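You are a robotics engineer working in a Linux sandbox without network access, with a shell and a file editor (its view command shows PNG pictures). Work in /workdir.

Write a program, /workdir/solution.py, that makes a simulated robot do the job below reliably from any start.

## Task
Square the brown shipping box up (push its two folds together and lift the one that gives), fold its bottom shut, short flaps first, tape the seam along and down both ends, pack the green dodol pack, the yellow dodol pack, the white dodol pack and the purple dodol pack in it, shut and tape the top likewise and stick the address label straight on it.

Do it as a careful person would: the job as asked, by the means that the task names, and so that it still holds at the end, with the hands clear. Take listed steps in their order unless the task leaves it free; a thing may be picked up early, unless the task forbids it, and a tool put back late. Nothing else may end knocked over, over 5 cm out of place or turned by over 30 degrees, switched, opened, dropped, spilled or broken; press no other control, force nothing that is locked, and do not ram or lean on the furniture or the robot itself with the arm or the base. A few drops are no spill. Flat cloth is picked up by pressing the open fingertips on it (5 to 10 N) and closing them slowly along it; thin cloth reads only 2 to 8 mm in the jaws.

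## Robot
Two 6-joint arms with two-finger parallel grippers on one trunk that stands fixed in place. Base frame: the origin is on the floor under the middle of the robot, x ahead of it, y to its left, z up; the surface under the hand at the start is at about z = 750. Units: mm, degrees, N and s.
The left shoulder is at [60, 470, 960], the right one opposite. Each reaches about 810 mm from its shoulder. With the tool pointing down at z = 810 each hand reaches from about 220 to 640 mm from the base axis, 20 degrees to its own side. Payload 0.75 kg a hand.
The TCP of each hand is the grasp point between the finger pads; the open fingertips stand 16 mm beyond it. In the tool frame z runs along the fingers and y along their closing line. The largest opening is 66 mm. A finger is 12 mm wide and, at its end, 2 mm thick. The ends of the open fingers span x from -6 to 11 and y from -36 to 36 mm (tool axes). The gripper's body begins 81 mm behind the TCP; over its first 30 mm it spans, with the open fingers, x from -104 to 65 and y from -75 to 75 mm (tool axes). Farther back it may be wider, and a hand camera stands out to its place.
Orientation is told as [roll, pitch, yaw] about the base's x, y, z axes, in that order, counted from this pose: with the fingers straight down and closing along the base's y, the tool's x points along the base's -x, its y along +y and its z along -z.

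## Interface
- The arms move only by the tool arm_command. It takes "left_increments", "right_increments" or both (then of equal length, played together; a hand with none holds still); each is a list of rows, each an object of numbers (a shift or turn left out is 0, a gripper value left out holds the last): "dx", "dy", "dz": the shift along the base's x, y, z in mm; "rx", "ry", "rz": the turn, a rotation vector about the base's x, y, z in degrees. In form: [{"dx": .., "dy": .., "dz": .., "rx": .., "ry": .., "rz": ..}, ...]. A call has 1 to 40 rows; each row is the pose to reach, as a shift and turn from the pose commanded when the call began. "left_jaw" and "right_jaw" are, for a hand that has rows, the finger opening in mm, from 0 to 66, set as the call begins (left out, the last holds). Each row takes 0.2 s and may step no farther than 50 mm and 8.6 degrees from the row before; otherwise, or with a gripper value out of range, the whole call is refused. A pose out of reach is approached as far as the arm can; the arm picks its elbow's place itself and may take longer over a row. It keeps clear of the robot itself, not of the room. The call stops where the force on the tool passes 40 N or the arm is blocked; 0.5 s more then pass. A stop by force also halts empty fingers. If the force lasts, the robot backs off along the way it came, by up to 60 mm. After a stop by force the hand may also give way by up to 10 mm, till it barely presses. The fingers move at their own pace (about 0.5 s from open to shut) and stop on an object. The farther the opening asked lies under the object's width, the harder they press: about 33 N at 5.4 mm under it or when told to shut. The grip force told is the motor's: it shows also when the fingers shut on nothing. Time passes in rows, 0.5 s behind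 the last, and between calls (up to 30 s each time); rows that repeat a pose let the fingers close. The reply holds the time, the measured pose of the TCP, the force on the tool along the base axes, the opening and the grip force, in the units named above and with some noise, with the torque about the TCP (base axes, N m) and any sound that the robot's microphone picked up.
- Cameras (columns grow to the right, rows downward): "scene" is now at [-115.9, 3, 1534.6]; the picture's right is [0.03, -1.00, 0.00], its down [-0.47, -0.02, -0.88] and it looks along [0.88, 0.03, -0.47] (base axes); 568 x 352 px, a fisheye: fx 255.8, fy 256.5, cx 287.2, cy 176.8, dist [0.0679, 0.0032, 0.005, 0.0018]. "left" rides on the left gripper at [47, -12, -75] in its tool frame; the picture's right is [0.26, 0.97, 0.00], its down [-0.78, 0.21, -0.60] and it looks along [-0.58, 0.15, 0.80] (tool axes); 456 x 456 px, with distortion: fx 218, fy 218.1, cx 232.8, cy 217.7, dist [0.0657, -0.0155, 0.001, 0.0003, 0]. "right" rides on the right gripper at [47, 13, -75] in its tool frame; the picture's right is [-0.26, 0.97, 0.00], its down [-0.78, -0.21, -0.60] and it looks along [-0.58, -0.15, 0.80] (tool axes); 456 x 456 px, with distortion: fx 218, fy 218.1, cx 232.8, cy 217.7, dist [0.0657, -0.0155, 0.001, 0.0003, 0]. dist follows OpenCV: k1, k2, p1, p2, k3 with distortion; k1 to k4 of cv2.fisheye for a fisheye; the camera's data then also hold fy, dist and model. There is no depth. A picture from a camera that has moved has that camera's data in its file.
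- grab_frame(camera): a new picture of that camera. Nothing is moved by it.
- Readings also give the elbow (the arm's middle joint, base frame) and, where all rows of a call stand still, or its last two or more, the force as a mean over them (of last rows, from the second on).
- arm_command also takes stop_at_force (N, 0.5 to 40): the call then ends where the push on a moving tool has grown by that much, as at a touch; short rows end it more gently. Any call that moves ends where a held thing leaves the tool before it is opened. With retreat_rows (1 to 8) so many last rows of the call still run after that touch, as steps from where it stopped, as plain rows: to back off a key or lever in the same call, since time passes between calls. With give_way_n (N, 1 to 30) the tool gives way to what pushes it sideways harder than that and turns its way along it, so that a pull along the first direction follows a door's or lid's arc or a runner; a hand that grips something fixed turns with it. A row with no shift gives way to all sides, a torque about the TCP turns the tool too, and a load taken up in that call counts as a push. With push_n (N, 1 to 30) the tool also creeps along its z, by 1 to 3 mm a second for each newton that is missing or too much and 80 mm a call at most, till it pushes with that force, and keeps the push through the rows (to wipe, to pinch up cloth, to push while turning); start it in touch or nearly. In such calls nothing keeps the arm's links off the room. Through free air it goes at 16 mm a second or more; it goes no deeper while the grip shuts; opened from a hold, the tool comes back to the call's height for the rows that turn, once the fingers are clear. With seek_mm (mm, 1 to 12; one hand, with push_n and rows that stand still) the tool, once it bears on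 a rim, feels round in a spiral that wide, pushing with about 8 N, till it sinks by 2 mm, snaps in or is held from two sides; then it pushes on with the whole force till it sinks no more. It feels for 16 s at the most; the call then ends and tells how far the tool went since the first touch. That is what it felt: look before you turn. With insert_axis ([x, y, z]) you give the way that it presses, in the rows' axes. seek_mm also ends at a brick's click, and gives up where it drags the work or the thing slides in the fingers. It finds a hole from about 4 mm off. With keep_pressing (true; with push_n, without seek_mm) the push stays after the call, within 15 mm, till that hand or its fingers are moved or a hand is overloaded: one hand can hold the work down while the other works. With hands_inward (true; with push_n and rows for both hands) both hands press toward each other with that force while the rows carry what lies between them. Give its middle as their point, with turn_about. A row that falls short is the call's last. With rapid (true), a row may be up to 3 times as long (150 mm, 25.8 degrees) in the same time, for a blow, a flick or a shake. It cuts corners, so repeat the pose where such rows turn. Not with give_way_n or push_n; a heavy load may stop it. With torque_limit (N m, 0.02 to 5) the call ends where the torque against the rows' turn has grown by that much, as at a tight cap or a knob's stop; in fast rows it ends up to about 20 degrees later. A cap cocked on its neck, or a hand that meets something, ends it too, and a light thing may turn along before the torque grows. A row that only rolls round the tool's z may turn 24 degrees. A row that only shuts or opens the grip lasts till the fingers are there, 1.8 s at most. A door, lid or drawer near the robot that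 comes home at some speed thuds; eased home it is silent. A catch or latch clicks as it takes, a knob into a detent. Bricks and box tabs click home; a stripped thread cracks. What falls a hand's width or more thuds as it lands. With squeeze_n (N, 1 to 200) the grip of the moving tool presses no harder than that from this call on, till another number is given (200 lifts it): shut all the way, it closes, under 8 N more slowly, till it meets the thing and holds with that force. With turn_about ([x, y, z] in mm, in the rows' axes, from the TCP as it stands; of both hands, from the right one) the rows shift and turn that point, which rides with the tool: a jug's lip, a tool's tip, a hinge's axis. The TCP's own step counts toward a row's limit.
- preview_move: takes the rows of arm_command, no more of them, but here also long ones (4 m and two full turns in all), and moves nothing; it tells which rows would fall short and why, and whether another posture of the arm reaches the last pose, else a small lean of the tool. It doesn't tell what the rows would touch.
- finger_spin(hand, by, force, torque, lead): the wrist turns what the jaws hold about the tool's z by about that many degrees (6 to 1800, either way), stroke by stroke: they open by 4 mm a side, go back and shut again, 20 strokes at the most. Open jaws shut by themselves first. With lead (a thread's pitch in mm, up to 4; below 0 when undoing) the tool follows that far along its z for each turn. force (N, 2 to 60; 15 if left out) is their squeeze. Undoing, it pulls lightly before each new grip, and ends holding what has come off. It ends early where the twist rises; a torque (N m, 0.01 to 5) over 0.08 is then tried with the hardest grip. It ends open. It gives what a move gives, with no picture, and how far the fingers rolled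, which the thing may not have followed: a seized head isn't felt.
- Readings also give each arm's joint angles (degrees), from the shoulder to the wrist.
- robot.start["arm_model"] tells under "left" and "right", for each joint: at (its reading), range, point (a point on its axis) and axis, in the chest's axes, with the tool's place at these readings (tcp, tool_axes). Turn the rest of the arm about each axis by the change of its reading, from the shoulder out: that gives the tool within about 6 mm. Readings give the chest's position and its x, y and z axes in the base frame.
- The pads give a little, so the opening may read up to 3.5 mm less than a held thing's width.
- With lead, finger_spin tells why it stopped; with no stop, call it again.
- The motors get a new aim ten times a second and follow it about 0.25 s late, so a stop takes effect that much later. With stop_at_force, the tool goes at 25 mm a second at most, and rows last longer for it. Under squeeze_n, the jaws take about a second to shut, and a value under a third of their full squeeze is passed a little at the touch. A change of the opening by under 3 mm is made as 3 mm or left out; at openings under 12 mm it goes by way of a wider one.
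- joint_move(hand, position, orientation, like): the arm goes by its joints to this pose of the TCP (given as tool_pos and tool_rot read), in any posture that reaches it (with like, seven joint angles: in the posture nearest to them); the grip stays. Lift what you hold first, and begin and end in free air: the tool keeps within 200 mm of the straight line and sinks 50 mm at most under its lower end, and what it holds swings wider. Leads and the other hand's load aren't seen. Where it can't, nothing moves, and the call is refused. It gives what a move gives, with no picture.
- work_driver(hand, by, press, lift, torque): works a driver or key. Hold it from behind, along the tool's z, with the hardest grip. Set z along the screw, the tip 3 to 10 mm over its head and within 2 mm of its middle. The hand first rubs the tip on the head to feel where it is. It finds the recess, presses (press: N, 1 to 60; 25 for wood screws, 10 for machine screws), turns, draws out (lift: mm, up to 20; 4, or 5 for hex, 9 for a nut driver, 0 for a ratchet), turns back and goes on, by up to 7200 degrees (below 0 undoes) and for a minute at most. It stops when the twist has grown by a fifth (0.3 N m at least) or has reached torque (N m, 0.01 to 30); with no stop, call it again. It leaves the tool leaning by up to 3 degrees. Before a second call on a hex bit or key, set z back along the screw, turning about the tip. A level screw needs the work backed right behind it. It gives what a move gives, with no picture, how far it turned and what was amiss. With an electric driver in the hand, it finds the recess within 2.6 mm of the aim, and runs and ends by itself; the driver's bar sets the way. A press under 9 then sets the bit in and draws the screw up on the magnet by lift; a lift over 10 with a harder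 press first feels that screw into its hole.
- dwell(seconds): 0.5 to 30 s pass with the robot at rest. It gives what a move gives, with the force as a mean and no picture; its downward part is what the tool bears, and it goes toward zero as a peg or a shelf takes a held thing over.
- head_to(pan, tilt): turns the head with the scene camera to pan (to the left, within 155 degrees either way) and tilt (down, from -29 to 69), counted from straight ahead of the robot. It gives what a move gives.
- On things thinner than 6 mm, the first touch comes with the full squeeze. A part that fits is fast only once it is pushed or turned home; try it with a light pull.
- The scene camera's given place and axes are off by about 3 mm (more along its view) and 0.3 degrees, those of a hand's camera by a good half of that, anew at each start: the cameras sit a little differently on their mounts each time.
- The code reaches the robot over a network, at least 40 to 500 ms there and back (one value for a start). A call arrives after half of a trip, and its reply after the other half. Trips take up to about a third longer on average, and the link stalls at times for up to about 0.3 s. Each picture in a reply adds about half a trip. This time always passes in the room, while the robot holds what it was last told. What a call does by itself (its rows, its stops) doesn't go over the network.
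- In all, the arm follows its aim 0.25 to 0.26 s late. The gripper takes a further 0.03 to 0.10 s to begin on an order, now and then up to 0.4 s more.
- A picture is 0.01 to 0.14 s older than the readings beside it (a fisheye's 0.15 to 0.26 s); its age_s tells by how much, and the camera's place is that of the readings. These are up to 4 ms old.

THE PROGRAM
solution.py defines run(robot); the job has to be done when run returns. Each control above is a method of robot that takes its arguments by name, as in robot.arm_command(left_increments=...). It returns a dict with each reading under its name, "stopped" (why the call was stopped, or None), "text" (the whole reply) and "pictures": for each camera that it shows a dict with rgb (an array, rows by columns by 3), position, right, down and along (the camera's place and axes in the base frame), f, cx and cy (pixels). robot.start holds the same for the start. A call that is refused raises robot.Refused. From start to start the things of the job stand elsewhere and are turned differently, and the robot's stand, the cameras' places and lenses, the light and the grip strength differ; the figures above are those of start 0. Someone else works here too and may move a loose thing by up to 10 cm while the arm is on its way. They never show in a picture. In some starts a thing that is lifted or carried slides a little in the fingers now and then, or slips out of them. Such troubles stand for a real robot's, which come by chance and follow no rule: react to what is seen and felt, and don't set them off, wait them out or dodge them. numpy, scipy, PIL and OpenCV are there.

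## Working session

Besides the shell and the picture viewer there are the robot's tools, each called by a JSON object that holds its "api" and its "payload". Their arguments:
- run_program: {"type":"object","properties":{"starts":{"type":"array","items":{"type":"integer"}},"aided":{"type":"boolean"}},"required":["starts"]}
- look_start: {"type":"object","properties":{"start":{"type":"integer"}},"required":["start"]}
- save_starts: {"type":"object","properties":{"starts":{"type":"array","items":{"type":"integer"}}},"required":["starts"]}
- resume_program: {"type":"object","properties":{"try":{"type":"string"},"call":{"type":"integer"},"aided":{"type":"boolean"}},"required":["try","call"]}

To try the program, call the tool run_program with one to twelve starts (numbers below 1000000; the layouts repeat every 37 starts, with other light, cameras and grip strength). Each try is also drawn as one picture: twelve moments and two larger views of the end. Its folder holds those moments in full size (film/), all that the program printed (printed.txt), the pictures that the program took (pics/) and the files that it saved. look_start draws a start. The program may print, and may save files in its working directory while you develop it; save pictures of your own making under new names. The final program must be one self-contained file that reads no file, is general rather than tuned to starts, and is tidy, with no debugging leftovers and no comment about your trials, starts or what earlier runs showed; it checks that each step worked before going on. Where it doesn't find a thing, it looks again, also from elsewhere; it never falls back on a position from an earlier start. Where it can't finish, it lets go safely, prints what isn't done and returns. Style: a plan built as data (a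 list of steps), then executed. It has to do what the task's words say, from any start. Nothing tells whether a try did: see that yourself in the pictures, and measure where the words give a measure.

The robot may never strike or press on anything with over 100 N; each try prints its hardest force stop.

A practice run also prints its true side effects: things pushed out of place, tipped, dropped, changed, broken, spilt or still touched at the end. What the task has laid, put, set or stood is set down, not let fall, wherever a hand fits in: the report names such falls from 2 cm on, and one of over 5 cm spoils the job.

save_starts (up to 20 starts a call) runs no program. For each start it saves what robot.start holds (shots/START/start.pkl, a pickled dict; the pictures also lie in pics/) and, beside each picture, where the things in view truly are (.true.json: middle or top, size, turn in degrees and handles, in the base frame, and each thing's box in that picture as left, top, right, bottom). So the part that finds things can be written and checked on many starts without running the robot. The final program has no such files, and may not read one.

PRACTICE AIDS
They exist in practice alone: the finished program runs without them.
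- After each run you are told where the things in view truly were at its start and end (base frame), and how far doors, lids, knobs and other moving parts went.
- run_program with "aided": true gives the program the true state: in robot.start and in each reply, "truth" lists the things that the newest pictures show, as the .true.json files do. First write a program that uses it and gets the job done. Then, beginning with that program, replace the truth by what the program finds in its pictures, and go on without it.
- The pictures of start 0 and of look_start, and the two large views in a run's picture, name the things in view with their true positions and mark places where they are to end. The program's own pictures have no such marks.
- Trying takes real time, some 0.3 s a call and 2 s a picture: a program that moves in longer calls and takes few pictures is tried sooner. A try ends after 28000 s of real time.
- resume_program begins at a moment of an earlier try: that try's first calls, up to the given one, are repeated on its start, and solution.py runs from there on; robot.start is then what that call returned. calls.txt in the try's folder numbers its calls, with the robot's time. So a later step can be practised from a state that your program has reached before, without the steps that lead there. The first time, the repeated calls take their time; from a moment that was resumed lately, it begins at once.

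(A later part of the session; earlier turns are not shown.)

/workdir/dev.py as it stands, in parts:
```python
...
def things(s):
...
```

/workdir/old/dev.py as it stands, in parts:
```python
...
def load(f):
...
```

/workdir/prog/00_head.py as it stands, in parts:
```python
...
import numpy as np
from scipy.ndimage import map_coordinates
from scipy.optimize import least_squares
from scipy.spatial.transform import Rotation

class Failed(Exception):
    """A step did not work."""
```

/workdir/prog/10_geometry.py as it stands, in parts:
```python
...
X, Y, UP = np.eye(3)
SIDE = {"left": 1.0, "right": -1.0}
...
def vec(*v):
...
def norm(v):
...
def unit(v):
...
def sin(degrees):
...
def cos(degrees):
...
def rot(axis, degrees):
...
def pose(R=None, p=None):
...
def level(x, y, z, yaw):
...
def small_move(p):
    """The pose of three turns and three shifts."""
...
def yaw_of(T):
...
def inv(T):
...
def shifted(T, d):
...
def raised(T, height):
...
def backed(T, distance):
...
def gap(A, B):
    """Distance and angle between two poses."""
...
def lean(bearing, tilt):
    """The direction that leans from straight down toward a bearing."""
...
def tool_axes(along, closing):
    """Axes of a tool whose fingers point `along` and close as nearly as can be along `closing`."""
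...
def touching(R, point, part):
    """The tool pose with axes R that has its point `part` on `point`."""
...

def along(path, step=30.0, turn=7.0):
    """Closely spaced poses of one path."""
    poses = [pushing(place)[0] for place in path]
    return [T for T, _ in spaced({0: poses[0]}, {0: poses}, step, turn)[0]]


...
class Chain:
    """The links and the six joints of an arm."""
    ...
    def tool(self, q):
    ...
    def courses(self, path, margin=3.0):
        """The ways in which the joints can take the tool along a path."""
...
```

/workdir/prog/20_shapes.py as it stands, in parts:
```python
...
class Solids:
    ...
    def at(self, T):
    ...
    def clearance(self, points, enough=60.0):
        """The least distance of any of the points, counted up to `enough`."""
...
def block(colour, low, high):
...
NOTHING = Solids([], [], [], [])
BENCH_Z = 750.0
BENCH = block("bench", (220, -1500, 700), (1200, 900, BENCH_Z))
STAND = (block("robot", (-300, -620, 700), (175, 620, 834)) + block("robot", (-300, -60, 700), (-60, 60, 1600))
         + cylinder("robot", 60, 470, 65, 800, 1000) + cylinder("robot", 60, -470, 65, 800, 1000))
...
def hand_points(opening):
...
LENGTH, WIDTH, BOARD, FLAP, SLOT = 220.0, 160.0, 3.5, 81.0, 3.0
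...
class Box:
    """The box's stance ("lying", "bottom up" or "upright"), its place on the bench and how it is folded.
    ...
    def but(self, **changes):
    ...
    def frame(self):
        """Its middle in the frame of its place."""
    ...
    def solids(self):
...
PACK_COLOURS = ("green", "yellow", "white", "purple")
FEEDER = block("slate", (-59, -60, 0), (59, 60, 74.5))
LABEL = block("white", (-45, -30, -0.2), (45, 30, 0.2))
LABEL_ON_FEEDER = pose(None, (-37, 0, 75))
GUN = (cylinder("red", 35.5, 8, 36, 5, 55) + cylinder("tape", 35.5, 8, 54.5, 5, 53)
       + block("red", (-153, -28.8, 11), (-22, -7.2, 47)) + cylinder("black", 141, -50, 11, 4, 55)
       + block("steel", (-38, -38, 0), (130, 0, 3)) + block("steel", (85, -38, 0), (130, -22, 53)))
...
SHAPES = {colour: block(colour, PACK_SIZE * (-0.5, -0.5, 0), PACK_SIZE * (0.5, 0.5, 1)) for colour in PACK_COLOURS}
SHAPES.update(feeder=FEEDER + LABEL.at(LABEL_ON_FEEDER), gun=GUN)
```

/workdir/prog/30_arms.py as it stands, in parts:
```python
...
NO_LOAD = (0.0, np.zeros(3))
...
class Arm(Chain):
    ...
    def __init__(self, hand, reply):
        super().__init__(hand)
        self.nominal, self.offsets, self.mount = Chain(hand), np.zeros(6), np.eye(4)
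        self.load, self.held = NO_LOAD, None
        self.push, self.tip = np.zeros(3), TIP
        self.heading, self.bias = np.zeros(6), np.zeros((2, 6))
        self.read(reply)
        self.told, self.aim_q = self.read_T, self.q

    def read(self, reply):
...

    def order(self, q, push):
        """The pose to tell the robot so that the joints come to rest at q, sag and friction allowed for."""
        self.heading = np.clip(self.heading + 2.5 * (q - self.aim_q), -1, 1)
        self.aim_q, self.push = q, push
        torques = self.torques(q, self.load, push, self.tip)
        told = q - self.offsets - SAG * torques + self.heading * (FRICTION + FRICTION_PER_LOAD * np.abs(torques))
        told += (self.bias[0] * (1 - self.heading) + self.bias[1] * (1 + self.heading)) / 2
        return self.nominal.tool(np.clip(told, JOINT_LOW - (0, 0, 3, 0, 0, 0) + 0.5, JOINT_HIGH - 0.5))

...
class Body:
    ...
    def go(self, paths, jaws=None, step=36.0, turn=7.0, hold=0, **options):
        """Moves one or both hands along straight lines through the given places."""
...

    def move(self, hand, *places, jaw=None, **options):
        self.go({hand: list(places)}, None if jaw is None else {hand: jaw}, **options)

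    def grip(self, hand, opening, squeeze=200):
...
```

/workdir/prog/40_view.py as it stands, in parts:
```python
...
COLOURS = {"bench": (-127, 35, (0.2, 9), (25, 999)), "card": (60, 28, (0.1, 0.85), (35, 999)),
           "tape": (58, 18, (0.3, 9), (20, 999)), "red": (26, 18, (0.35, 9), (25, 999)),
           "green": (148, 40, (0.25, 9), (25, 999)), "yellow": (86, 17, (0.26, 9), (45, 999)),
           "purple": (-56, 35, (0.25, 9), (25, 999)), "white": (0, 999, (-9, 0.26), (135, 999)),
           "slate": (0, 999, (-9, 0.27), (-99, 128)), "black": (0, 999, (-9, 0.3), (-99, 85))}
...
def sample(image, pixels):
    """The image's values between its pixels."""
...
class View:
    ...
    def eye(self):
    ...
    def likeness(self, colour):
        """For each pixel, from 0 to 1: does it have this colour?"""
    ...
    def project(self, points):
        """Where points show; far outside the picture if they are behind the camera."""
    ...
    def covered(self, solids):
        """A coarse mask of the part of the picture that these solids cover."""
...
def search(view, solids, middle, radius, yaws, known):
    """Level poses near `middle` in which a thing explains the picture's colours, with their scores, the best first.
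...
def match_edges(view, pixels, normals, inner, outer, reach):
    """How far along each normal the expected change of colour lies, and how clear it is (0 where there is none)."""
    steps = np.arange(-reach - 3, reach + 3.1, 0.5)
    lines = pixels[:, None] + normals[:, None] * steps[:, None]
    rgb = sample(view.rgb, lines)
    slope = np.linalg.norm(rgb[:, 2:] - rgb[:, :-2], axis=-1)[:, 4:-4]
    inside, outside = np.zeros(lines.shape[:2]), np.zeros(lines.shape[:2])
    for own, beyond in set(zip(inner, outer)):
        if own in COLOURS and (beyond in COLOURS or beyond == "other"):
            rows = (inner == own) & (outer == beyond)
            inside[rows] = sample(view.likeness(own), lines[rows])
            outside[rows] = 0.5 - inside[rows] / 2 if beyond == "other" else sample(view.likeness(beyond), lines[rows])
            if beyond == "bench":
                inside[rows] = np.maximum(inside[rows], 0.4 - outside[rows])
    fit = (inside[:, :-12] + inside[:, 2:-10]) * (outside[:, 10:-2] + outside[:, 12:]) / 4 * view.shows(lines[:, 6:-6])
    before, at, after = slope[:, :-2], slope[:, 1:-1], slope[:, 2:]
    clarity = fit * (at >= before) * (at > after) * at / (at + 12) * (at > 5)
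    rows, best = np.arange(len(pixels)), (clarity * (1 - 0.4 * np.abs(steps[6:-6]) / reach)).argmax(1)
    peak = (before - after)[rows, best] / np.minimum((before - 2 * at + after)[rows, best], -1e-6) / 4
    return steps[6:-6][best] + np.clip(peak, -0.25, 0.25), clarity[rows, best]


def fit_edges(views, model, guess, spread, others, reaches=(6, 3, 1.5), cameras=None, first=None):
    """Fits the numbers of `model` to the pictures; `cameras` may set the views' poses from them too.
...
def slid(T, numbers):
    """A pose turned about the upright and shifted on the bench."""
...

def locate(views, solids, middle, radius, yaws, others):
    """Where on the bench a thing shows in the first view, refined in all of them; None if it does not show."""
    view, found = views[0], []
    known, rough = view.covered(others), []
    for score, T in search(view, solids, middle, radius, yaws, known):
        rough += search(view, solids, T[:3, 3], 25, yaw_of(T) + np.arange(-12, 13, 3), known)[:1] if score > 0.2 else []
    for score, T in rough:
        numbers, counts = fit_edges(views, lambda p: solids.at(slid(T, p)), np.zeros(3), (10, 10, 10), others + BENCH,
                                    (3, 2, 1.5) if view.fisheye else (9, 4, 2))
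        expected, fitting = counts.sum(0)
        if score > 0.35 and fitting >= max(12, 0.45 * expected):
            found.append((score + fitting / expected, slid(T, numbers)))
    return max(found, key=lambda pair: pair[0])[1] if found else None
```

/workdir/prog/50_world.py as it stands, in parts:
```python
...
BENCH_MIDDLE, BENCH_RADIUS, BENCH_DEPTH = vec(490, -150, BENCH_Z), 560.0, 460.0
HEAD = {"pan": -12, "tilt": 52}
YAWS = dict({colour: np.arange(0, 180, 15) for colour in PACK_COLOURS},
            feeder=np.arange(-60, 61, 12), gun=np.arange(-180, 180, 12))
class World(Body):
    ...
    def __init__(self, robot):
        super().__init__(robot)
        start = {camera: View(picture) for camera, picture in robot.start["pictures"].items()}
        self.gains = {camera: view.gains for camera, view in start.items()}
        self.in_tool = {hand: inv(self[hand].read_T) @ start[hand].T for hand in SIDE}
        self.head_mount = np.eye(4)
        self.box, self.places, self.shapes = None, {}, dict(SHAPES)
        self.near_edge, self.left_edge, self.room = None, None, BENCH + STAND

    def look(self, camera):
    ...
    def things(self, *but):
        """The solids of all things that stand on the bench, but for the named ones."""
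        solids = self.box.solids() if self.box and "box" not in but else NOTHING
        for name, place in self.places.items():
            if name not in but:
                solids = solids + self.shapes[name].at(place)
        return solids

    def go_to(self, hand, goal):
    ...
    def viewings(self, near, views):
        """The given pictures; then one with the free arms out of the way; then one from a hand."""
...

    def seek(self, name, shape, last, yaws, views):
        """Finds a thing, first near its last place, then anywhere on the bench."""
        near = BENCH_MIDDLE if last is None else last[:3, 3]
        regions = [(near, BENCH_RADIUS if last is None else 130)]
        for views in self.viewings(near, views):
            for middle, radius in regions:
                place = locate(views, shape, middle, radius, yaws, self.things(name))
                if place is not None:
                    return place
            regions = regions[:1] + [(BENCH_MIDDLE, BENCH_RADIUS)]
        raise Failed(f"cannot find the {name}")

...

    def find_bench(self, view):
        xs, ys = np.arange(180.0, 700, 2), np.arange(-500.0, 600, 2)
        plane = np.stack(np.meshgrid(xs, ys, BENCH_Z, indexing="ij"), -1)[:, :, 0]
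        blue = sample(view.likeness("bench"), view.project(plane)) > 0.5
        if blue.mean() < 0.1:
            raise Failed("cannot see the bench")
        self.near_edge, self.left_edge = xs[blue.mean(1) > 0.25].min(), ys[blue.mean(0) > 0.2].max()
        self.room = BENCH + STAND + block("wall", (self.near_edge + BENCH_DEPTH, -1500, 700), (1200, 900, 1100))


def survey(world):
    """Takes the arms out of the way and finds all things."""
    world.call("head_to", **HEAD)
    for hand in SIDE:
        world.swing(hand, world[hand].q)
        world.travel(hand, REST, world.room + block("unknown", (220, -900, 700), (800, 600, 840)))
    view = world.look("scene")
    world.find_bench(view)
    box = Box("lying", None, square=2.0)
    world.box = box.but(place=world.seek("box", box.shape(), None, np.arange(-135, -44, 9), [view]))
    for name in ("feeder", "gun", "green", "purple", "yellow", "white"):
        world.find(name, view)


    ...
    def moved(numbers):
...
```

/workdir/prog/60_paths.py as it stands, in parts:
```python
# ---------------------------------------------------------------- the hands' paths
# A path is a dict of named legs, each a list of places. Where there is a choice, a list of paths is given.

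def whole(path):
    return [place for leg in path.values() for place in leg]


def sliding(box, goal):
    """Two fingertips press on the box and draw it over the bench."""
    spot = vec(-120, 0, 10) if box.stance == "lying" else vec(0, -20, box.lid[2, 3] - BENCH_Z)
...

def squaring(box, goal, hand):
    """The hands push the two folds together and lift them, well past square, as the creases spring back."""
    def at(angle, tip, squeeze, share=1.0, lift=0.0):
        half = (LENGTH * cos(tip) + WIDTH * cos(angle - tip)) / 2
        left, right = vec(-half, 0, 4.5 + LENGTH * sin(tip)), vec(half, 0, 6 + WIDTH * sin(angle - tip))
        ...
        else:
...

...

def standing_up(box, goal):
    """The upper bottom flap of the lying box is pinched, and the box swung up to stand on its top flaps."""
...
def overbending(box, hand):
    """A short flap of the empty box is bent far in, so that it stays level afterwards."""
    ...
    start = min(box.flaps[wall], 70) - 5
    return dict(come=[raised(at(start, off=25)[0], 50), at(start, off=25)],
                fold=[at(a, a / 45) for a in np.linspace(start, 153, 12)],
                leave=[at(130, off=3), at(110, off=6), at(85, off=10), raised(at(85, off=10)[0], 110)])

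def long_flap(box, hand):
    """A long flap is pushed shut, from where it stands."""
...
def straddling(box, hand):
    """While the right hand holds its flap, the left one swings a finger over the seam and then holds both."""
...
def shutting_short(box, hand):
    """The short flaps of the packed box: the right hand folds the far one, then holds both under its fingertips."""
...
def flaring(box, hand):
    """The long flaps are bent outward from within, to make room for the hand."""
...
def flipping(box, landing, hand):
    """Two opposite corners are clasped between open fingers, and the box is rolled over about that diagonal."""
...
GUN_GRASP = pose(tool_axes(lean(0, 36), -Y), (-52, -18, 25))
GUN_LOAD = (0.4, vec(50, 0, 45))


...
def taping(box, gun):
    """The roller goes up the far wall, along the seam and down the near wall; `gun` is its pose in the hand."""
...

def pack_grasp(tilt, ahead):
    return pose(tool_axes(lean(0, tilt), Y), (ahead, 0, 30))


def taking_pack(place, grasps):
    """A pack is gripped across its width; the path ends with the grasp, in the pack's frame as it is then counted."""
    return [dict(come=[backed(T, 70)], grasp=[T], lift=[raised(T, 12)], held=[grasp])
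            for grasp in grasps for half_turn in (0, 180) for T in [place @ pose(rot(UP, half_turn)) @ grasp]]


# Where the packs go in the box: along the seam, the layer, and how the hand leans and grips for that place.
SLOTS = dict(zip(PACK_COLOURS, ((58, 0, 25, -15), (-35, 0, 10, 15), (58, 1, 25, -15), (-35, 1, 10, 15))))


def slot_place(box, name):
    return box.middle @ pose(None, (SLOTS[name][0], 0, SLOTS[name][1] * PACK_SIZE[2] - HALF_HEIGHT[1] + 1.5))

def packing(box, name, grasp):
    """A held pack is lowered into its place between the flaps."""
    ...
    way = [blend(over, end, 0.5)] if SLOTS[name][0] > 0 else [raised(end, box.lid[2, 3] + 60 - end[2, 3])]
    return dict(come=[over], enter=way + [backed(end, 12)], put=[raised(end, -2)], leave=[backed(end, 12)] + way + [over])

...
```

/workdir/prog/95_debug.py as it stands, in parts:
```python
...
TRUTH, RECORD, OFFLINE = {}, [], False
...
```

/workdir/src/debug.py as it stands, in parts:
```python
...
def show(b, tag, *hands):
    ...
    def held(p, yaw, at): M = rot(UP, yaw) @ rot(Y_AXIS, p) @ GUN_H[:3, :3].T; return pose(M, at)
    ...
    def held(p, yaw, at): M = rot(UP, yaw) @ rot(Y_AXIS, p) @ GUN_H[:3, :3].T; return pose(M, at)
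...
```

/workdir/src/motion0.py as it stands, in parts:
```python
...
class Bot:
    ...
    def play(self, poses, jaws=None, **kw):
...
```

View /workdir/runs/057_start26/film.png

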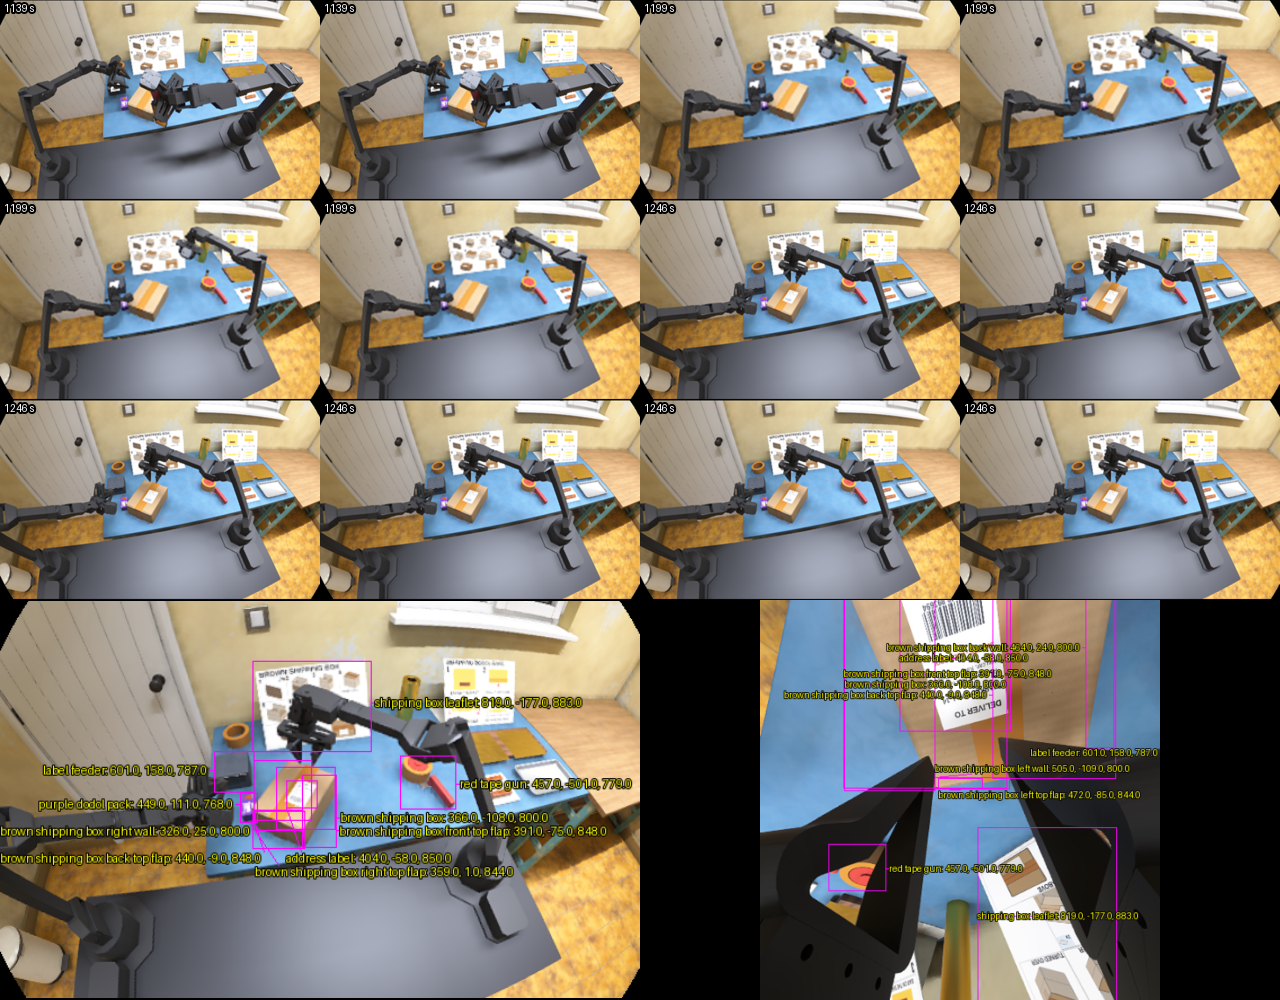

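```bash
cd /workdir; ls v pics | head -40; python3 - <<'E'
import glob,json,cv2,numpy as np
best=[]
for f in glob.glob('/workdir/runs/0*/pics/*.json'):
    j=json.load(open(f))
    if 'position' not in j or 'scene' in f: continue
    d=np.array([800,-177,883])-j['position']; n=np.linalg.norm(d)
    if '_start26' in f or '_start3/' in f:
        if d@j['along']/n>0.9: best.append((n,f))
print(sorted(best)[:4])
E
```

```text
pics:

v:
a.png
b.png
c.png
m.png
n.png
[(np.float64(274.0141602180442), '/workdir/runs/004_start3/pics/019_right.json'), (np.float64(447.41070617498633), '/workdir/runs/005_start3/pics/036_right.json'), (np.float64(501.2165300546262), '/workdir/runs/005_start3/pics/041_right.json'), (np.float64(521.2358487287688), '/workdir/runs/056_start26/pics/540_left.json')]
```

```bash
cd /workdir; python3 mont.py v/a.png 1 2.2 -f runs/004_start3/pics/019_right.png
```

```text
(no output)
```

View /workdir/v/a.png

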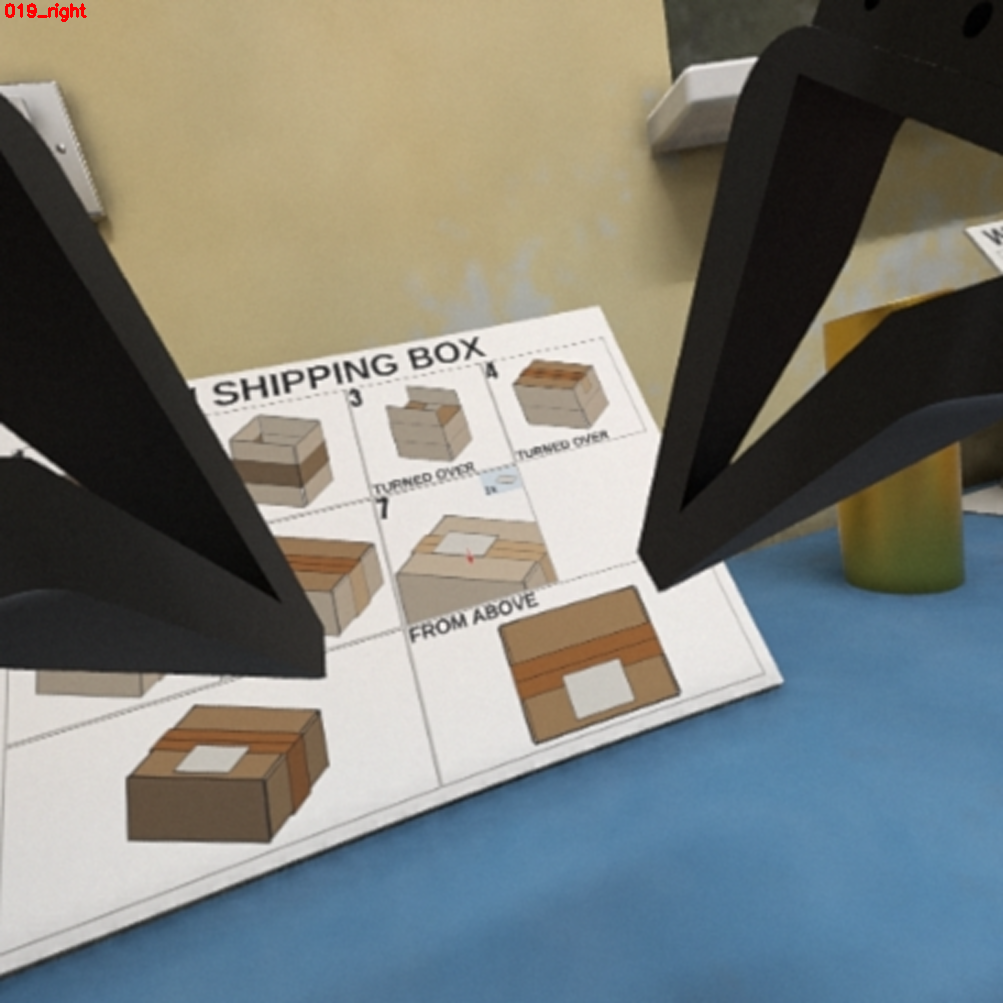

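```bash
cd /workdir
python3 - <<'E'
import re
def sub(f,a,b,n=1):
    s=open(f).read(); assert s.count(a)>=1,(f,a); open(f,'w').write(s.replace(a,b) if n==0 else s.replace(a,b,n))
sub('prog/00_head.py','from scipy.ndimage import map_coordinates\nfrom scipy.optimize import least_squares\n','')
sub('prog/10_geometry.py','''def along(path, step=30.0, turn=7.0):''','''def whole(path):
    """A path is a dict of named legs, each a list of places."""
    return [place for leg in path.values() for place in leg]


def along(path, step=30.0, turn=7.0):''')
sub('prog/60_paths.py','''# A path is a dict of named legs, each a list of places. Where there is a choice, a list of paths is given.

def whole(path):
    return [place for leg in path.values() for place in leg]

''','''# Where there is a choice, a list of paths is given.
''')
f='prog/30_arms.py'
sub(f,'self.load, self.held = NO_LOAD, None','self.holds, self.in_hand, self.held, self.load = None, np.eye(4), None, NO_LOAD')
sub(f,'''    def order(self, q, push):''','''    def hold(self, name, in_hand=None):
        """Notes what the hand holds, if anything, and its pose in the tool's frame."""
        self.holds, self.in_hand, self.held, self.load = name, in_hand, None, NO_LOAD
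        if name:
            self.held = SHAPES[name].at(in_hand)
            self.load = (MASSES.get(name, 0.0), self.held.middles[0])

    def best_path(self, paths, points, obstacles, needed=4.0):
        """The path that keeps best clear of obstacles, limits and a straight wrist, and its first posture; or None."""
        found = []
        for rank, path in enumerate(paths):
            for course in self.courses(whole(path)):
                ease = min(15, *map(joint_margin, course)) + min(20, *(abs(q[4]) for q in course))
                found.append((ease - rank - np.abs(course[0] - self.aim_q).sum() / 50, path, course))
        best = (-math.inf, None)
        for ease, path, course in sorted(found, key=lambda option: -option[0]):
            if ease + 20 > best[0]:
                room = self.clearance(course, points, obstacles, needed)
                if room >= needed and ease + min(room, 20) > best[0]:
                    best = (ease + min(room, 20), (path, course[0]))
        return best[1]

    def order(self, q, push):''')
sub(f,'''    def move(self, hand, *places, jaw=None, **options):
        self.go({hand: list(places)}, None if jaw is None else {hand: jaw}, **options)
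''','''    def play(self, paths, *legs, **options):
        """Moves one or both hands along these legs of their paths."""
        self.go({hand: [place for leg in legs for place in path[leg]] for hand, path in paths.items()}, **options)

    def expect(self, hands, tolerance, trouble):
        """Checks that hands in touch with something got where they were sent."""
        if any(gap(self[hand].T, self[hand].aim)[0] > tolerance for hand in hands):
            raise Failed(trouble)
''')
sub('prog/20_shapes.py','''SHAPES.update(feeder=FEEDER + LABEL.at(LABEL_ON_FEEDER), gun=GUN)
''','''SHAPES.update(feeder=FEEDER + LABEL.at(LABEL_ON_FEEDER), gun=GUN, label=LABEL)
MASSES = dict(dict.fromkeys(PACK_COLOURS, 0.15), gun=0.4)
''')
f='prog/40_view.py'
sub(f,'''        if own in COLOURS and (beyond in COLOURS or beyond == "other"):''','''        if own in COLOURS and beyond != "robot":''')
sub(f,'''0.5 - inside[rows] / 2 if beyond == "other" else sample(view.likeness(beyond), lines[rows])''','''sample(view.likeness(beyond), lines[rows]) if beyond in COLOURS else 0.5 - inside[rows] / 2''')
s=open(f).read(); i=s.index('def locate(')
open(f,'w').write(s[:i]+'''def locate(views, solids, middle, radius, yaws, things, room):
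    """How well and where a thing shows in the first view, refined in all of them; (0, None) if it does not show."""
    view, found = views[0], [(0.0, None)]
    known, rough = view.covered(things), []
    for score, T in search(view, solids, middle, radius, yaws, known):
        rough += search(view, solids, T[:3, 3], 25, yaw_of(T) + np.arange(-12, 13, 3), known)[:1] if score > 0.2 else []
    for score, T in rough:
        numbers, counts = fit_edges(views, lambda p: solids.at(slid(T, p)), np.zeros(3), (10, 10, 10), things + room,
                                    (4, 2, 1.5) if view.fisheye else (9, 4, 2))
        expected, fitting = counts.sum(0)
        if score > 0.35 and fitting >= max(12, 0.45 * expected):
            found.append((score + fitting / expected, slid(T, numbers)))
    return max(found, key=lambda pair: pair[0])

''')
f='prog/50_world.py'
s=open(f).read(); i=s.index('    def seek('); j=s.index('    def find_bench(')
s=s[:i]+'''    def seek(self, name, guesses, views):
        """Finds a thing near its last place, else anywhere. A guess is a shape, its last place and likely yaws.

        Gives the number of the guess that fits best, the place and the pictures that show it.
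        """
        last = [BENCH_MIDDLE if place is None else place[:3, 3] for _, place, _ in guesses]
        radii = [BENCH_RADIUS if guesses[0][1] is None else 130.0]
        for views in self.viewings(last[0], views):
            for radius in radii:
                found = [locate(views, shape, middle, radius, yaws, self.things(name), self.room)
                         for (shape, _, yaws), middle in zip(guesses, last)]
                best = int(np.argmax([score for score, _ in found]))
                if found[best][0]:
                    return best, found[best][1], views
            radii = sorted({radii[0], BENCH_RADIUS})
        raise Failed(f"cannot find the {name}")

    def find(self, name, *views):
        self.places[name] = self.seek(name, [(self.shapes[name], self.places.get(name), YAWS[name])], views)[1]
        return self.places[name]

    def find_box(self, *views, like=()):
        """Finds the box as it was last, or like one of the given ones, and measures its loose creases."""
        boxes = list(like) or [self.box]
        guesses = [(box.shape(), box.place, yaw_of(box.place) + np.arange(-45, 46, 9)) for box in boxes]
        best, place, views = self.seek("box", guesses, views)
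        box = boxes[best]

        def shaped(numbers):
            return box.but(place=slid(place, numbers), square=numbers[3], flaps=numbers[4:])

        loose = np.r_[box.stance != "upright" and box.square > 5 and box.flaps.min() < 70,
                      (box.flaps < 70) & (box.stance != "lying")]
        numbers, _ = fit_edges(views, lambda p: shaped(p).solids(), np.r_[0, 0, 0, box.square, box.flaps],
                               np.r_[10, 10, 5, 0.01 + loose * vec(5, 8, 8, 8, 8)], self.things("box") + self.room,
                               (6, 4, 2, 1.5))
        self.box = shaped(numbers)
        return self.box

    def find_in_hand(self, hand, *views):
        """Measures how a held thing has slid and pivoted between the fingers."""
        arm = self[hand]
        numbers, counts = fit_edges(views, lambda p: arm.held.at(arm.T @ small_move(p)), np.zeros(6),
                                    (1.5, 8, 1.5, 5, 1, 5), self.things() + self.room, (16, 8, 4, 2))
        expected, fitting = counts.sum(0)
        if fitting < max(10, 0.3 * expected):
            raise Failed(f"cannot see how the {arm.holds} lies in the hand")
        arm.hold(arm.holds, small_move(numbers) @ arm.in_hand)

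    def approach(self, hand, paths, opening=None, but="box"):
        """Takes a hand to the start of the best path, unless it is near there; gives the path and whether it moved."""
        arm = self[hand]
        points = arm.points() if opening is None else hand_points(opening)
        found = arm.best_path(paths, points, self.things(but) + self.room)
        if not found:
            raise Failed(f"the {hand} hand has no room or no reach at the {but}")
        path, q = found
        if opening is not None and abs(arm.opening - opening) > 2:
            self.grip(hand, opening)
        far = gap(arm.aim, arm.tool(q))[0] > 18 or np.abs(q - arm.aim_q).max() > 25
        if far:
            self.go_to(hand, q)
        return path, far

    def reach(self, name, paths_for, openings):
        """Approaches a thing with one or both hands and looks again from there, till it stays where it was."""
        for looks in range(5):
            found = {hand: self.approach(hand, paths_for(hand), opening, name) for hand, opening in openings.items()}
            if looks and not any(far for _, far in found.values()):
                return {hand: path for hand, (path, _) in found.items()}
            views = [self.look(hand) for hand in openings]
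            if name == "box":
                self.find_box(self.look("scene"), *views)
            else:
                self.find(name, *views)
        raise Failed(f"cannot keep track of the {name}")

'''+s[j:]
s=s.replace('''            if name not in but:''','''            if name not in but + (self["left"].holds, self["right"].holds):''')
s=s.replace('''    world.box = box.but(place=world.seek("box", box.shape(), None, np.arange(-135, -44, 9), [view]))''','''    world.box = box.but(place=world.seek("box", [(box.shape(), None, np.arange(-135, -44, 9))], [view])[1])''')
open(f,'w').write(s)
E
cat > exp/p2.py <<'E'
import sys; sys.path.insert(0,'/workdir')
from dev import *
A={h:Chain(h) for h in SIDE}
def marg(h,options,ob=NOTHING,op=66):
    out=[]
    for k,p in enumerate(options):
        for c in A[h].courses(whole(p),0):
            out.append('%d:m%.0f s%.0f c%.0f'%(k,min(map(joint_margin,c)),min(abs(q[4]) for q in c),A[h].clearance(c,hand_points(op),ob)))
    return ' '.join(out) or '-'
room=BENCH+STAND
for x,y,yaw in ((440,-177,-90),(440,-230,-90),(490,-177,-90),(448,-51,-81),(383,-104,-87),(478,-184,-58),(450,-320,-65),(448,-190,-111),(517,-208,-91)):
    b=Box('lying',level(x,y,750,yaw),2)
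    for d in (0,50,100):
        g=b.place@pose(None,(-d,0,0))
        print(x,y,yaw,d,'|',*[marg(h,[squaring(b,g,h)],room,0 if h=='left' else 66)+' |' for h in SIDE], marg('right',standing_up(Box('lying',g),level(390,-75,750,-90)),room,40))
for p in ((390,-75),(360,-75),(360,-100)):
    cw=Box('bottom up',level(*p,750,-90))
    print(p,*[marg(h,[overbending(cw,h)],cw.solids()[[0,1,2,3,8,10]],66)+' |' for h in SIDE])
E
python3 exp/p2.py
```

```text
440 -177 -90 0 | - | 0:m40 s40 c8 | 1:m22 s26 c6
440 -177 -90 50 | 0:m18 s36 c-10 | 0:m38 s40 c8 | 1:m22 s29 c6
440 -177 -90 100 | 0:m19 s38 c-10 | 0:m35 s40 c8 | 1:m22 s32 c6 5:m30 s16 c6
440 -230 -90 0 | - | 0:m41 s40 c8 | 1:m19 s23 c6
440 -230 -90 50 | - | 0:m40 s40 c8 | 1:m22 s26 c6
440 -230 -90 100 | 0:m11 s36 c-10 | 0:m38 s40 c8 | 1:m22 s29 c6
490 -177 -90 0 | - | 0:m36 s46 c8 | 1:m22 s22 c45
490 -177 -90 50 | 0:m1 s42 c-10 | 0:m33 s46 c8 | 1:m22 s25 c45
490 -177 -90 100 | 0:m11 s43 c-10 | 0:m29 s46 c8 | 1:m22 s28 c45
448 -51 -81 0 | 0:m27 s28 c-10 | 0:m29 s50 c8 | 1:m22 s25 c11
448 -51 -81 50 | 0:m30 s28 c-10 | 0:m19 s50 c8 | 1:m22 s28 c6
448 -51 -81 100 | 0:m33 s28 c-10 | - | 1:m22 s31 c6 5:m26 s15 c6
383 -104 -87 0 | 0:m27 s27 c-10 | 0:m40 s36 c8 | 1:m22 s32 c6 5:m33 s16 c6
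383 -104 -87 50 | 0:m30 s27 c-10 | 0:m37 s36 c8 | 1:m22 s34 c6 5:m37 s18 c6
383 -104 -87 100 | 0:m33 s27 c-10 | 0:m34 s36 c8 | 1:m22 s37 c6 5:m37 s20 c6
478 -184 -58 0 | 0:m14 s2 c-10 | 0:m18 s67 c8 | 4:m27 s26 c58 5:m18 s26 c58
478 -184 -58 50 | - | 0:m18 s67 c8 | 4:m23 s21 c52 5:m17 s21 c50
478 -184 -58 100 | - | 0:m18 s67 c8 | 0:m15 s5 c42 1:m15 s5 c30 4:m22 s15 c46 5:m17 s15 c44
450 -320 -65 0 | - | 0:m29 s58 c8 | 0:m13 s16 c30 1:m6 s16 c20 4:m20 s31 c46 5:m15 s31 c19
450 -320 -65 50 | - | 0:m29 s58 c8 | 4:m13 s25 c29 5:m13 s25 c20
450 -320 -65 100 | 0:m2 s3 c-10 | 0:m29 s58 c8 | 4:m8 s19 c-2 5:m7 s19 c-6
448 -190 -111 0 | - | 0:m41 s28 c8 | 1:m22 s40 c17 5:m37 s24 c14
448 -190 -111 50 | - | 0:m39 s28 c8 | 1:m22 s41 c34 5:m37 s25 c31
448 -190 -111 100 | - | 0:m35 s28 c8 | 1:m22 s43 c46 5:m34 s27 c46
517 -208 -91 0 | - | 0:m33 s49 c8 | 1:m21 s19 c46
517 -208 -91 50 | - | 0:m31 s49 c8 | 1:m22 s22 c46
517 -208 -91 100 | - | 0:m27 s49 c8 | 1:m22 s26 c46
(390, -75) 0:m15 s47 c5 0:m1 s47 c5 | 0:m44 s54 c5 |
(360, -75) 0:m26 s44 c5 0:m1 s44 c5 | 0:m41 s52 c5 |
(360, -100) 0:m14 s43 c5 0:m1 s43 c5 | 0:m44 s53 c5 |
```

```bash
cd /workdir; cat exp/e9.py; diff runs/015_start26/solution.py runs/016_start26/solution.py; cat runs/016_start26/printed.txt | cut -c1-220 | head -20
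```

```text
def run(robot):
    b = begin(robot)
    x0, yB = 440, -207
    PL, PR = vec(3, -3, 12), vec(12, 0, 12)
    def hands(theta, alpha, pre, shift=0, lift=0):
        k = min(theta / 70, 1); m = np.clip((theta - 112) / 28, 0, 1)
        a, be = math.radians(alpha), math.radians(theta - alpha)
        out = 3 * k - pre
        A = vec(x0, yB - shift + 220 * math.cos(a), 754.5 + 220 * math.sin(a))
        C = vec(x0, yB - shift - 160 * math.cos(be), 756 + 160 * math.sin(be))
        d = unit(A - C)
        RL = tool_axes(lean(-90, 30 + 15 * k - 10 * m), (0, 1, 0))
        RR = tool_axes(lean(90, 10 - 13 * k + 28 * m), (1, 0, 0))
        if RR[1, 0] < 0: RR = RR @ rot(UP, 180)
        return touching(RL, A + d * out + UP * lift, PL), touching(RR, C - d * out + UP * lift, PR)
    def go(states, **kw):
        p = [hands(*s) for s in states]
        return b.go({"left": [x[0] for x in p], "right": [x[1] for x in p]}, **kw)
    def rep(tag):
        A, C = apply(b["left"].T, PL), apply(b["right"].T, PR)
        d = np.linalg.norm(A - C)
        print(tag, "A", A, "C", C, "theta %.0f" % math.degrees(math.acos(np.clip(((d - 5) ** 2 - 220 ** 2 - 160 ** 2) / 2 / 220 / 160, -1, 1))), b["left"].force, b["right"].force)
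        boxtruth(snap(b, "scene", "s_" + tag).reply)
    go([(112, 25, 7, 60)]); rep("a")
    go([(124, 38, 7, 30), (136, 50, 7, 10)], step=8); rep("b")
    b.call("dwell", seconds=15); rep("c")
    go([(124, 38, 7, 30), (112, 25, 7, 70), (100, 12, 4, 90), (92, 4, 0, 90)], step=12); rep("relax")
    go([(92, 2, -25, 90), (92, 2, -50, 90, 60)], step=12); rep("off")
    b.call("dwell", seconds=10); rep("wait")
495,500c495,500
<     go([(112, 25, 7, 90)]); rep("a")
<     go([(118, 30, 7, 60)], step=8); rep("b")
<     b.call("dwell", seconds=30); rep("c")
<     go([(112, 25, 7, 90), (100, 12, 4, 90), (92, 4, 0, 90)], step=8); rep("relax")
<     go([(92, 2, -25, 90), (92, 2, -40, 90, 60)], step=8); rep("off")
<     b.call("dwell", seconds=20); rep("wait")
---
>     go([(112, 25, 7, 60)]); rep("a")
>     go([(124, 38, 7, 30), (136, 50, 7, 10)], step=8); rep("b")
>     b.call("dwell", seconds=15); rep("c")
>     go([(124, 38, 7, 30), (112, 25, 7, 70), (100, 12, 4, 90), (92, 4, 0, 90)], step=12); rep("relax")
>     go([(92, 2, -25, 90), (92, 2, -50, 90, 60)], step=12); rep("off")
>     b.call("dwell", seconds=10); rep("wait")
a A [441.4 -71.2 847.5] C [ 441.1 -272.9  918.4] theta 116 [ 13.3 -11.8  -3.4] [-8.7 -6.   1.9]
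 box [440.0, -177.0, 790.0] yaw -90.0 tilt 21 lw=113 ltf=0 lbf=0 bw=66 rtf=0 rbf=0 btf=0 bbf=0 fbf=0
b A [450.6 -73.9 932.7] C [ 443.8 -235.5  915.3] theta 134 [-12.6  20.7   0.8] [11.3 -3.2  0.5]
 box [446.0, -155.0, 830.0] yaw -91.0 tilt 45 lw=135 rw=135 ltf=0 lbf=0 bw=45 rbf=0 rtf=0 btf=0 bbf=0 fbf=0
c A [449.7 -75.5 933.1] C [ 443.  -236.1  916. ] theta 135 [-3.7 11.1  3.3] [ 4.3 -5.4 -2.6]
 box [445.0, -155.0, 830.0] yaw -91.0 tilt 46 lw=135 rw=135 ltf=0 lbf=0 bw=45 rbf=0 rtf=0 btf=0 bbf=0 fbf=0
relax A [440.9 -74.2 768.7] C [ 439.4 -305.8  918.8] theta 90 [ 2.  -2.7  2.4] [9.9 4.6 0.2]
 box [444.0, -194.0, 752.0] yaw -91.0 tilt 0 lw=88 lbf=0 ltf=0 bw=91 rbf=0 rtf=0 bbf=0 btf=0 fbf=0
off A [439.8 -33.  794.3] C [ 439.  -341.8 1008.6] theta 26 [ 9.8 -9.5 -6.6] [-1.6  0.9 -6.1]
 box [444.0, -194.0, 752.0] yaw -91.0 tilt 0 lw=88 lbf=0 ltf=0 bw=92 fbf=0 bbf=0 btf=0 rbf=0 rtf=0
wait A [439.8 -32.4 796.8] C [ 440.5 -342.2 1013.1] theta 23 [ 4.2 -3.5 -3.7] [ 2.5  1.3 -2.7]
 box [444.0, -194.0, 752.0] yaw -91.0 tilt 0 lw=88 lbf=0 ltf=0 bw=92 fbf=0 bbf=0 btf=0 rbf=0 rtf=0
```

```bash
cd /workdir; python3 - <<'E'
def sub(f,a,b):
    s=open(f).read(); assert s.count(a)==1,(f,a,s.count(a)); open(f,'w').write(s.replace(a,b))
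def cut(f,a,b,new):
    s=open(f).read(); i=s.index(a); j=s.index(b,i) if b else len(s); open(f,'w').write(s[:i]+new+s[j:])
f='prog/60_paths.py'
cut(f,'def squaring(','def standing_up(','''def squaring(box, shift, hand):
    """The hands push the two folds together and lift them, well past square, as the creases spring back.

    Meanwhile the box goes to the left by `shift`.
    """
    def path(turn, flatter):
        def at(angle, tip, squeeze, share=1.0, lift=0.0):
            half = (LENGTH * cos(tip) + WIDTH * cos(angle - tip)) / 2
            left, right = vec(-half, 0, 4.5 + LENGTH * sin(tip)), vec(half, 0, 6 + WIDTH * sin(angle - tip))
            slack = (unit(right - left) if squeeze >= 0 else X) * (min(angle / 23, 3) - squeeze)
            if hand == "left":
                tilt = np.interp(angle, (0, 70, 112, 140), (30, 45, 45, 35 + flatter))
                T = touching(tool_axes(lean(turn, tilt), -lean(turn, 90)), left - slack, (3, -3, 12))
            else:
                tilt = np.interp(angle, (0, 70, 112, 140), (10, -3, -3, 25)) + flatter
                T = touching(tool_axes(lean(180, tilt), -Y), right + slack, (12, 0, 12))
            return box.place @ shifted(T, (-share * shift, 0, lift))

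        start = box.square
        return dict(come=[at(start, 0, -12, 0, 60), at(start, 0, -12, 0, 15)],
                    grip=[at(start, 0, -12, 0), at(start, 0, 8, 0)],
                    lift=[at(start + t * (112 - start), 25 * t, 8, t) for t in np.linspace(0, 1, 13)[1:]],
                    overbend=[at(124, 38, 8), at(136, 50, 8)],
                    ease=[at(124, 38, 8), at(112, 25, 8), at(100, 12, 4), at(92, 4, 0)],
                    leave=[at(92, 2, -20), at(92, 2, -25, lift=60)])

    return [path(turn, flatter) for turn in ((0, -15, 15) if hand == "left" else (0,)) for flatter in (0, 12)]


''')
sub(f,'''    return dict(come=[raised(at(start, off=25)[0], 50), at(start, off=25)],
                fold=[at(a, a / 45) for a in np.linspace(start, 153, 12)],
                leave=[at(130, off=3), at(110, off=6), at(85, off=10), raised(at(85, off=10)[0], 110)])''','''    return [dict(come=[raised(at(start, off=25)[0], 50), at(start, off=25)],
                 fold=[at(a, a / 45) for a in np.linspace(start, 153, 12)],
                 leave=[at(130, off=3), at(110, off=6), at(85, off=10), raised(at(85, off=10)[0], 110)])]''')
cut(f,'def pack_grasp(','# Where the packs go','''def pack_grasp(tilt, ahead):
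    """The tool in the frame of a pack that it grips across its width."""
    return pose(tool_axes(lean(0, tilt), Y), (ahead, 0, 30))


def taking_pack(place, grasp):
    return [dict(come=[backed(T, 70)], grasp=[T], lift=[raised(T, 12), backed(raised(T, 25), 40)])
            for half_turn in (0, 180) for T in [place @ pose(rot(UP, half_turn)) @ grasp]]


def putting_pack(place, grasp):
    return [dict(come=[backed(raised(T, 25), 40)], enter=[raised(T, 12)], put=[raised(T, -2)], leave=[backed(T, 70)])
            for half_turn in (0, 180) for T in [place @ pose(rot(UP, half_turn)) @ grasp]]


''')
sub(f,'''    return dict(come=[over], enter=way + [backed(end, 12)], put=[raised(end, -2)], leave=[backed(end, 12)] + way + [over])''','''    return [dict(come=[over], enter=way + [backed(end, 12)], put=[raised(end, -2)],
                 leave=[backed(end, 12)] + way + [over])]''')
sub(f,'''GUN_LOAD = (0.4, vec(50, 0, 45))
''','')
f='prog/50_world.py'
cut(f,'    def find_bench(','def survey(','''    def find_bench(self, view):
        """Maps where the bench is bare, or bears one of the known things, and finds its near edge."""
        known = cv2.dilate(view.covered(self.things()), np.ones((5, 5)))
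        blue, known = (sample(image, view.project(BENCH_MAP)) > 0.5 for image in (view.likeness("bench"), known))
        if blue.mean() < 0.1:
            raise Failed("cannot see the bench")
        x, y = BENCH_MAP[..., 0], BENCH_MAP[..., 1]
        self.near_edge, left_edge = x[blue.mean(1) > 0.25].min(), y[:, blue.mean(0) > 0.2].max()
        bare = cv2.medianBlur(np.uint8(blue | known), 5) * (x > self.near_edge) * (y < left_edge)
        self.bare = cv2.distanceTransform(bare, cv2.DIST_L2, 5) * MAP_PITCH
        self.room = BENCH + STAND + block("wall", (self.near_edge + BENCH_DEPTH, -1500, 700), (1200, 900, 1100))

    def bare_round(self, points):
        """How far round each point the bench is free of unknown things."""
        return sample(self.bare, (points - BENCH_MAP[0, 0])[..., 1::-1] / MAP_PITCH)


''')
sub(f,'self.near_edge, self.left_edge, self.room = None, None, BENCH + STAND','self.near_edge, self.bare, self.room, self.station = None, None, BENCH + STAND, None')
sub(f,'''HEAD = {''','''MAP_PITCH = 3.0
BENCH_MAP = np.stack(np.meshgrid(np.arange(180, 740, MAP_PITCH), np.arange(-750, 500, MAP_PITCH), BENCH_Z,
                                 indexing="ij"), -1)[:, :, 0]
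HEAD = {''')
E
cat > exp/p3.py <<'E'
import sys; sys.path.insert(0,'/workdir')
from dev import *
A={h:Chain(h) for h in SIDE}
def marg(h,options):
    best=None
    for k,p in enumerate(options if isinstance(options,list) else [options]):
        for c in A[h].courses(whole(p),0):
            m=min(map(joint_margin,c)); s=min(abs(q[4]) for q in c)
            if best is None or min(m,s+3)>best[3]: best=(m,k,s,min(m,s+3))
    return ' -' if best is None else '%2.0f%s'%(best[0],'s' if best[2]<10 else ' ')
def row(st):
    bo,to=Box('bottom up',st),Box('upright',st,flaps=(-17,0,-17,0)); land=level(st[0,3],-100,750,-110)
    r={}
    for n,b in (('b',bo),('t',to)):
        for h in SIDE: r['lo'+n+h[0]]=marg(h,dict(long_flap(b,h),**straddling(b,h)))
        r['tp'+n]=marg('right',taping(b,inv(GUN_GRASP)))
    for h in SIDE:
        r['flp'+h[0]]=marg(h,flipping(bo,land,h)); r['flr'+h[0]]=marg(h,flaring(to,h)); r['sh'+h[0]]=marg(h,shutting_short(to,h))
    for h in SIDE:
        for n in PACK_COLOURS[:2]: r['pk'+n[0]+h[0]]=marg(h,packing(to,n,pack_grasp(*SLOTS[n][2:])))
    return r
first=True
for yaw in (-10,-20,-30,-40):
  for x,y in ((420,-30),(400,-30),(400,-55),(400,-80),(370,-30),(370,-55),(370,-80),(370,-110),(345,-55)):
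    r=row(level(x,y,750,yaw))
    if first: print(' '*13,*['%-4s'%k[:4] for k in r]); first=False
    print('%3d %4d %3d '%(x,y,yaw),*['%-4s'%v for v in r.values()])
E
python3 exp/p3.py
```

```text
              lobl lobr tpb  lotl lotr tpt  flpl flrl shl  flpr flrr shr  pkgl pkyl pkgr pkyr
420  -30 -10  35   53    -   29   45    -    -   38   34    -   32    -    6    9   17   19  
400  -30 -10  38   50    -   31   43   21s   -   41   35   14   30    -   10   14   19   22  
400  -55 -10  35   47    2   28   40    -    -   37   31   17   33   15    1    -   23   26  
400  -80 -10  31   45   13   25   39    -    -   32   27   18   36   25    -    -   26   29  
370  -30 -10  42   45   17   35   37   33s   -   44   36   22   26   19   14   17   22   25  
370  -55 -10  39   42   24   32   35    -    -   40   32   23   29   25    7   11   26   28  
370  -80 -10  35   40   30   28   34    -    -   36   29   25   32   27    -    -   29   32  
370 -110 -10  29   38   35   24   32    -    -   29   23   26   36   29    -    -   33   36  
345  -55 -10  42   38   35    -   31   41s   -   43   33   28   26   22   11   14   28   31  
420  -30 -20  31   48   13   25   35   32   28   35   38   23   17    2    8   13   15   17  
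400  -30 -20  34   45   24   28   30   37   28s  38   39   27   15   15   11   15   18   20  
400  -55 -20  30   41   30   24   29   39   28s  34   36   28   18   16    4    3   22   24  
400  -80 -20  25   39   35   20   29   41    -   25   32   30   21   18    -    -   25   28  
370  -30 -20  38   40   36   31   22   40    -   42   40   32   11   12   15   19   21   23  
370  -55 -20  35   37   41   28   22   43    -   38   37   34   14   14    9   13   25   27  
370  -80 -20  31   34   45   25   22   46    -   34   34   35   17   16    -    -   28   30  
370 -110 -20  23   31   49   20   22   44    -   22   29   35   20   18    -    -   32   34  
345  -55 -20  38   34   48   31   16   43    -   41   38   35   10   11   12   16   27   29  
420  -30 -30  22    -   34   17    -   31   28   28   41   30    2    5    9   14    9    9  
400  -30 -30  29    -   38   21    -   30   28s  34   42   33    -    4   12   17   16   16  
400  -55 -30  21    -   42   19    -   34   28s  26   39   33    2    5    5   10   20   22  
400  -80 -30   6    -   46   14   10s  38   28s  14   36   33    5    7    -    -   24   26  
370  -30 -30  34    -   37   27   31s  30   27s  38   44   35    -    1   16   20   19   21  
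370  -55 -30  30    -   41   24   28s  34   27s  34   41   35    -    3   10   15   23   25  
370  -80 -30  23    -   46   20   25s  37   27s  27   37   35    0    5    2    -   27   29  
370 -110 -30   3    -   50   14   22s  42   27s  10   33   35    4    7    -    -   31   33  
345  -55 -30  34    -   40   27   24s  33    -   38   42   35    -    0   14   18   26   27  
420  -30 -40   -    -   23    -    -   18   28   13   43   30    3    -   10   15    -    -  
400  -30 -40  15    -   23    -    -   17   28s  24   44   33    5    -   13   18    -    -  
400  -55 -40   -    -   29    -    -   23   28s  12   41   33    3    -    6   12   18   18  
400  -80 -40   -    -   34    -   27s  28   28s   -   38   33    1    -    -    -   23   24  
370  -30 -40  27   43   22   14   31s  17   27s  34   46   35    9    -   17   21    9    9  
370  -55 -40  18    -   28    9   27s  22   27s  26   43   35    8    -   11   16   22   23  
370  -80 -40   -    -   34    -   23s  27   27s  14   40   35    6    -    4    6   26   27  
370 -110 -40   -    -   39    -   19s  32   27s   -   36   35    3    -    -    -   30   31  
345  -55 -40  28   37   28   17   25   21    -   34   44   35   12    -   14   19   24   26  
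```

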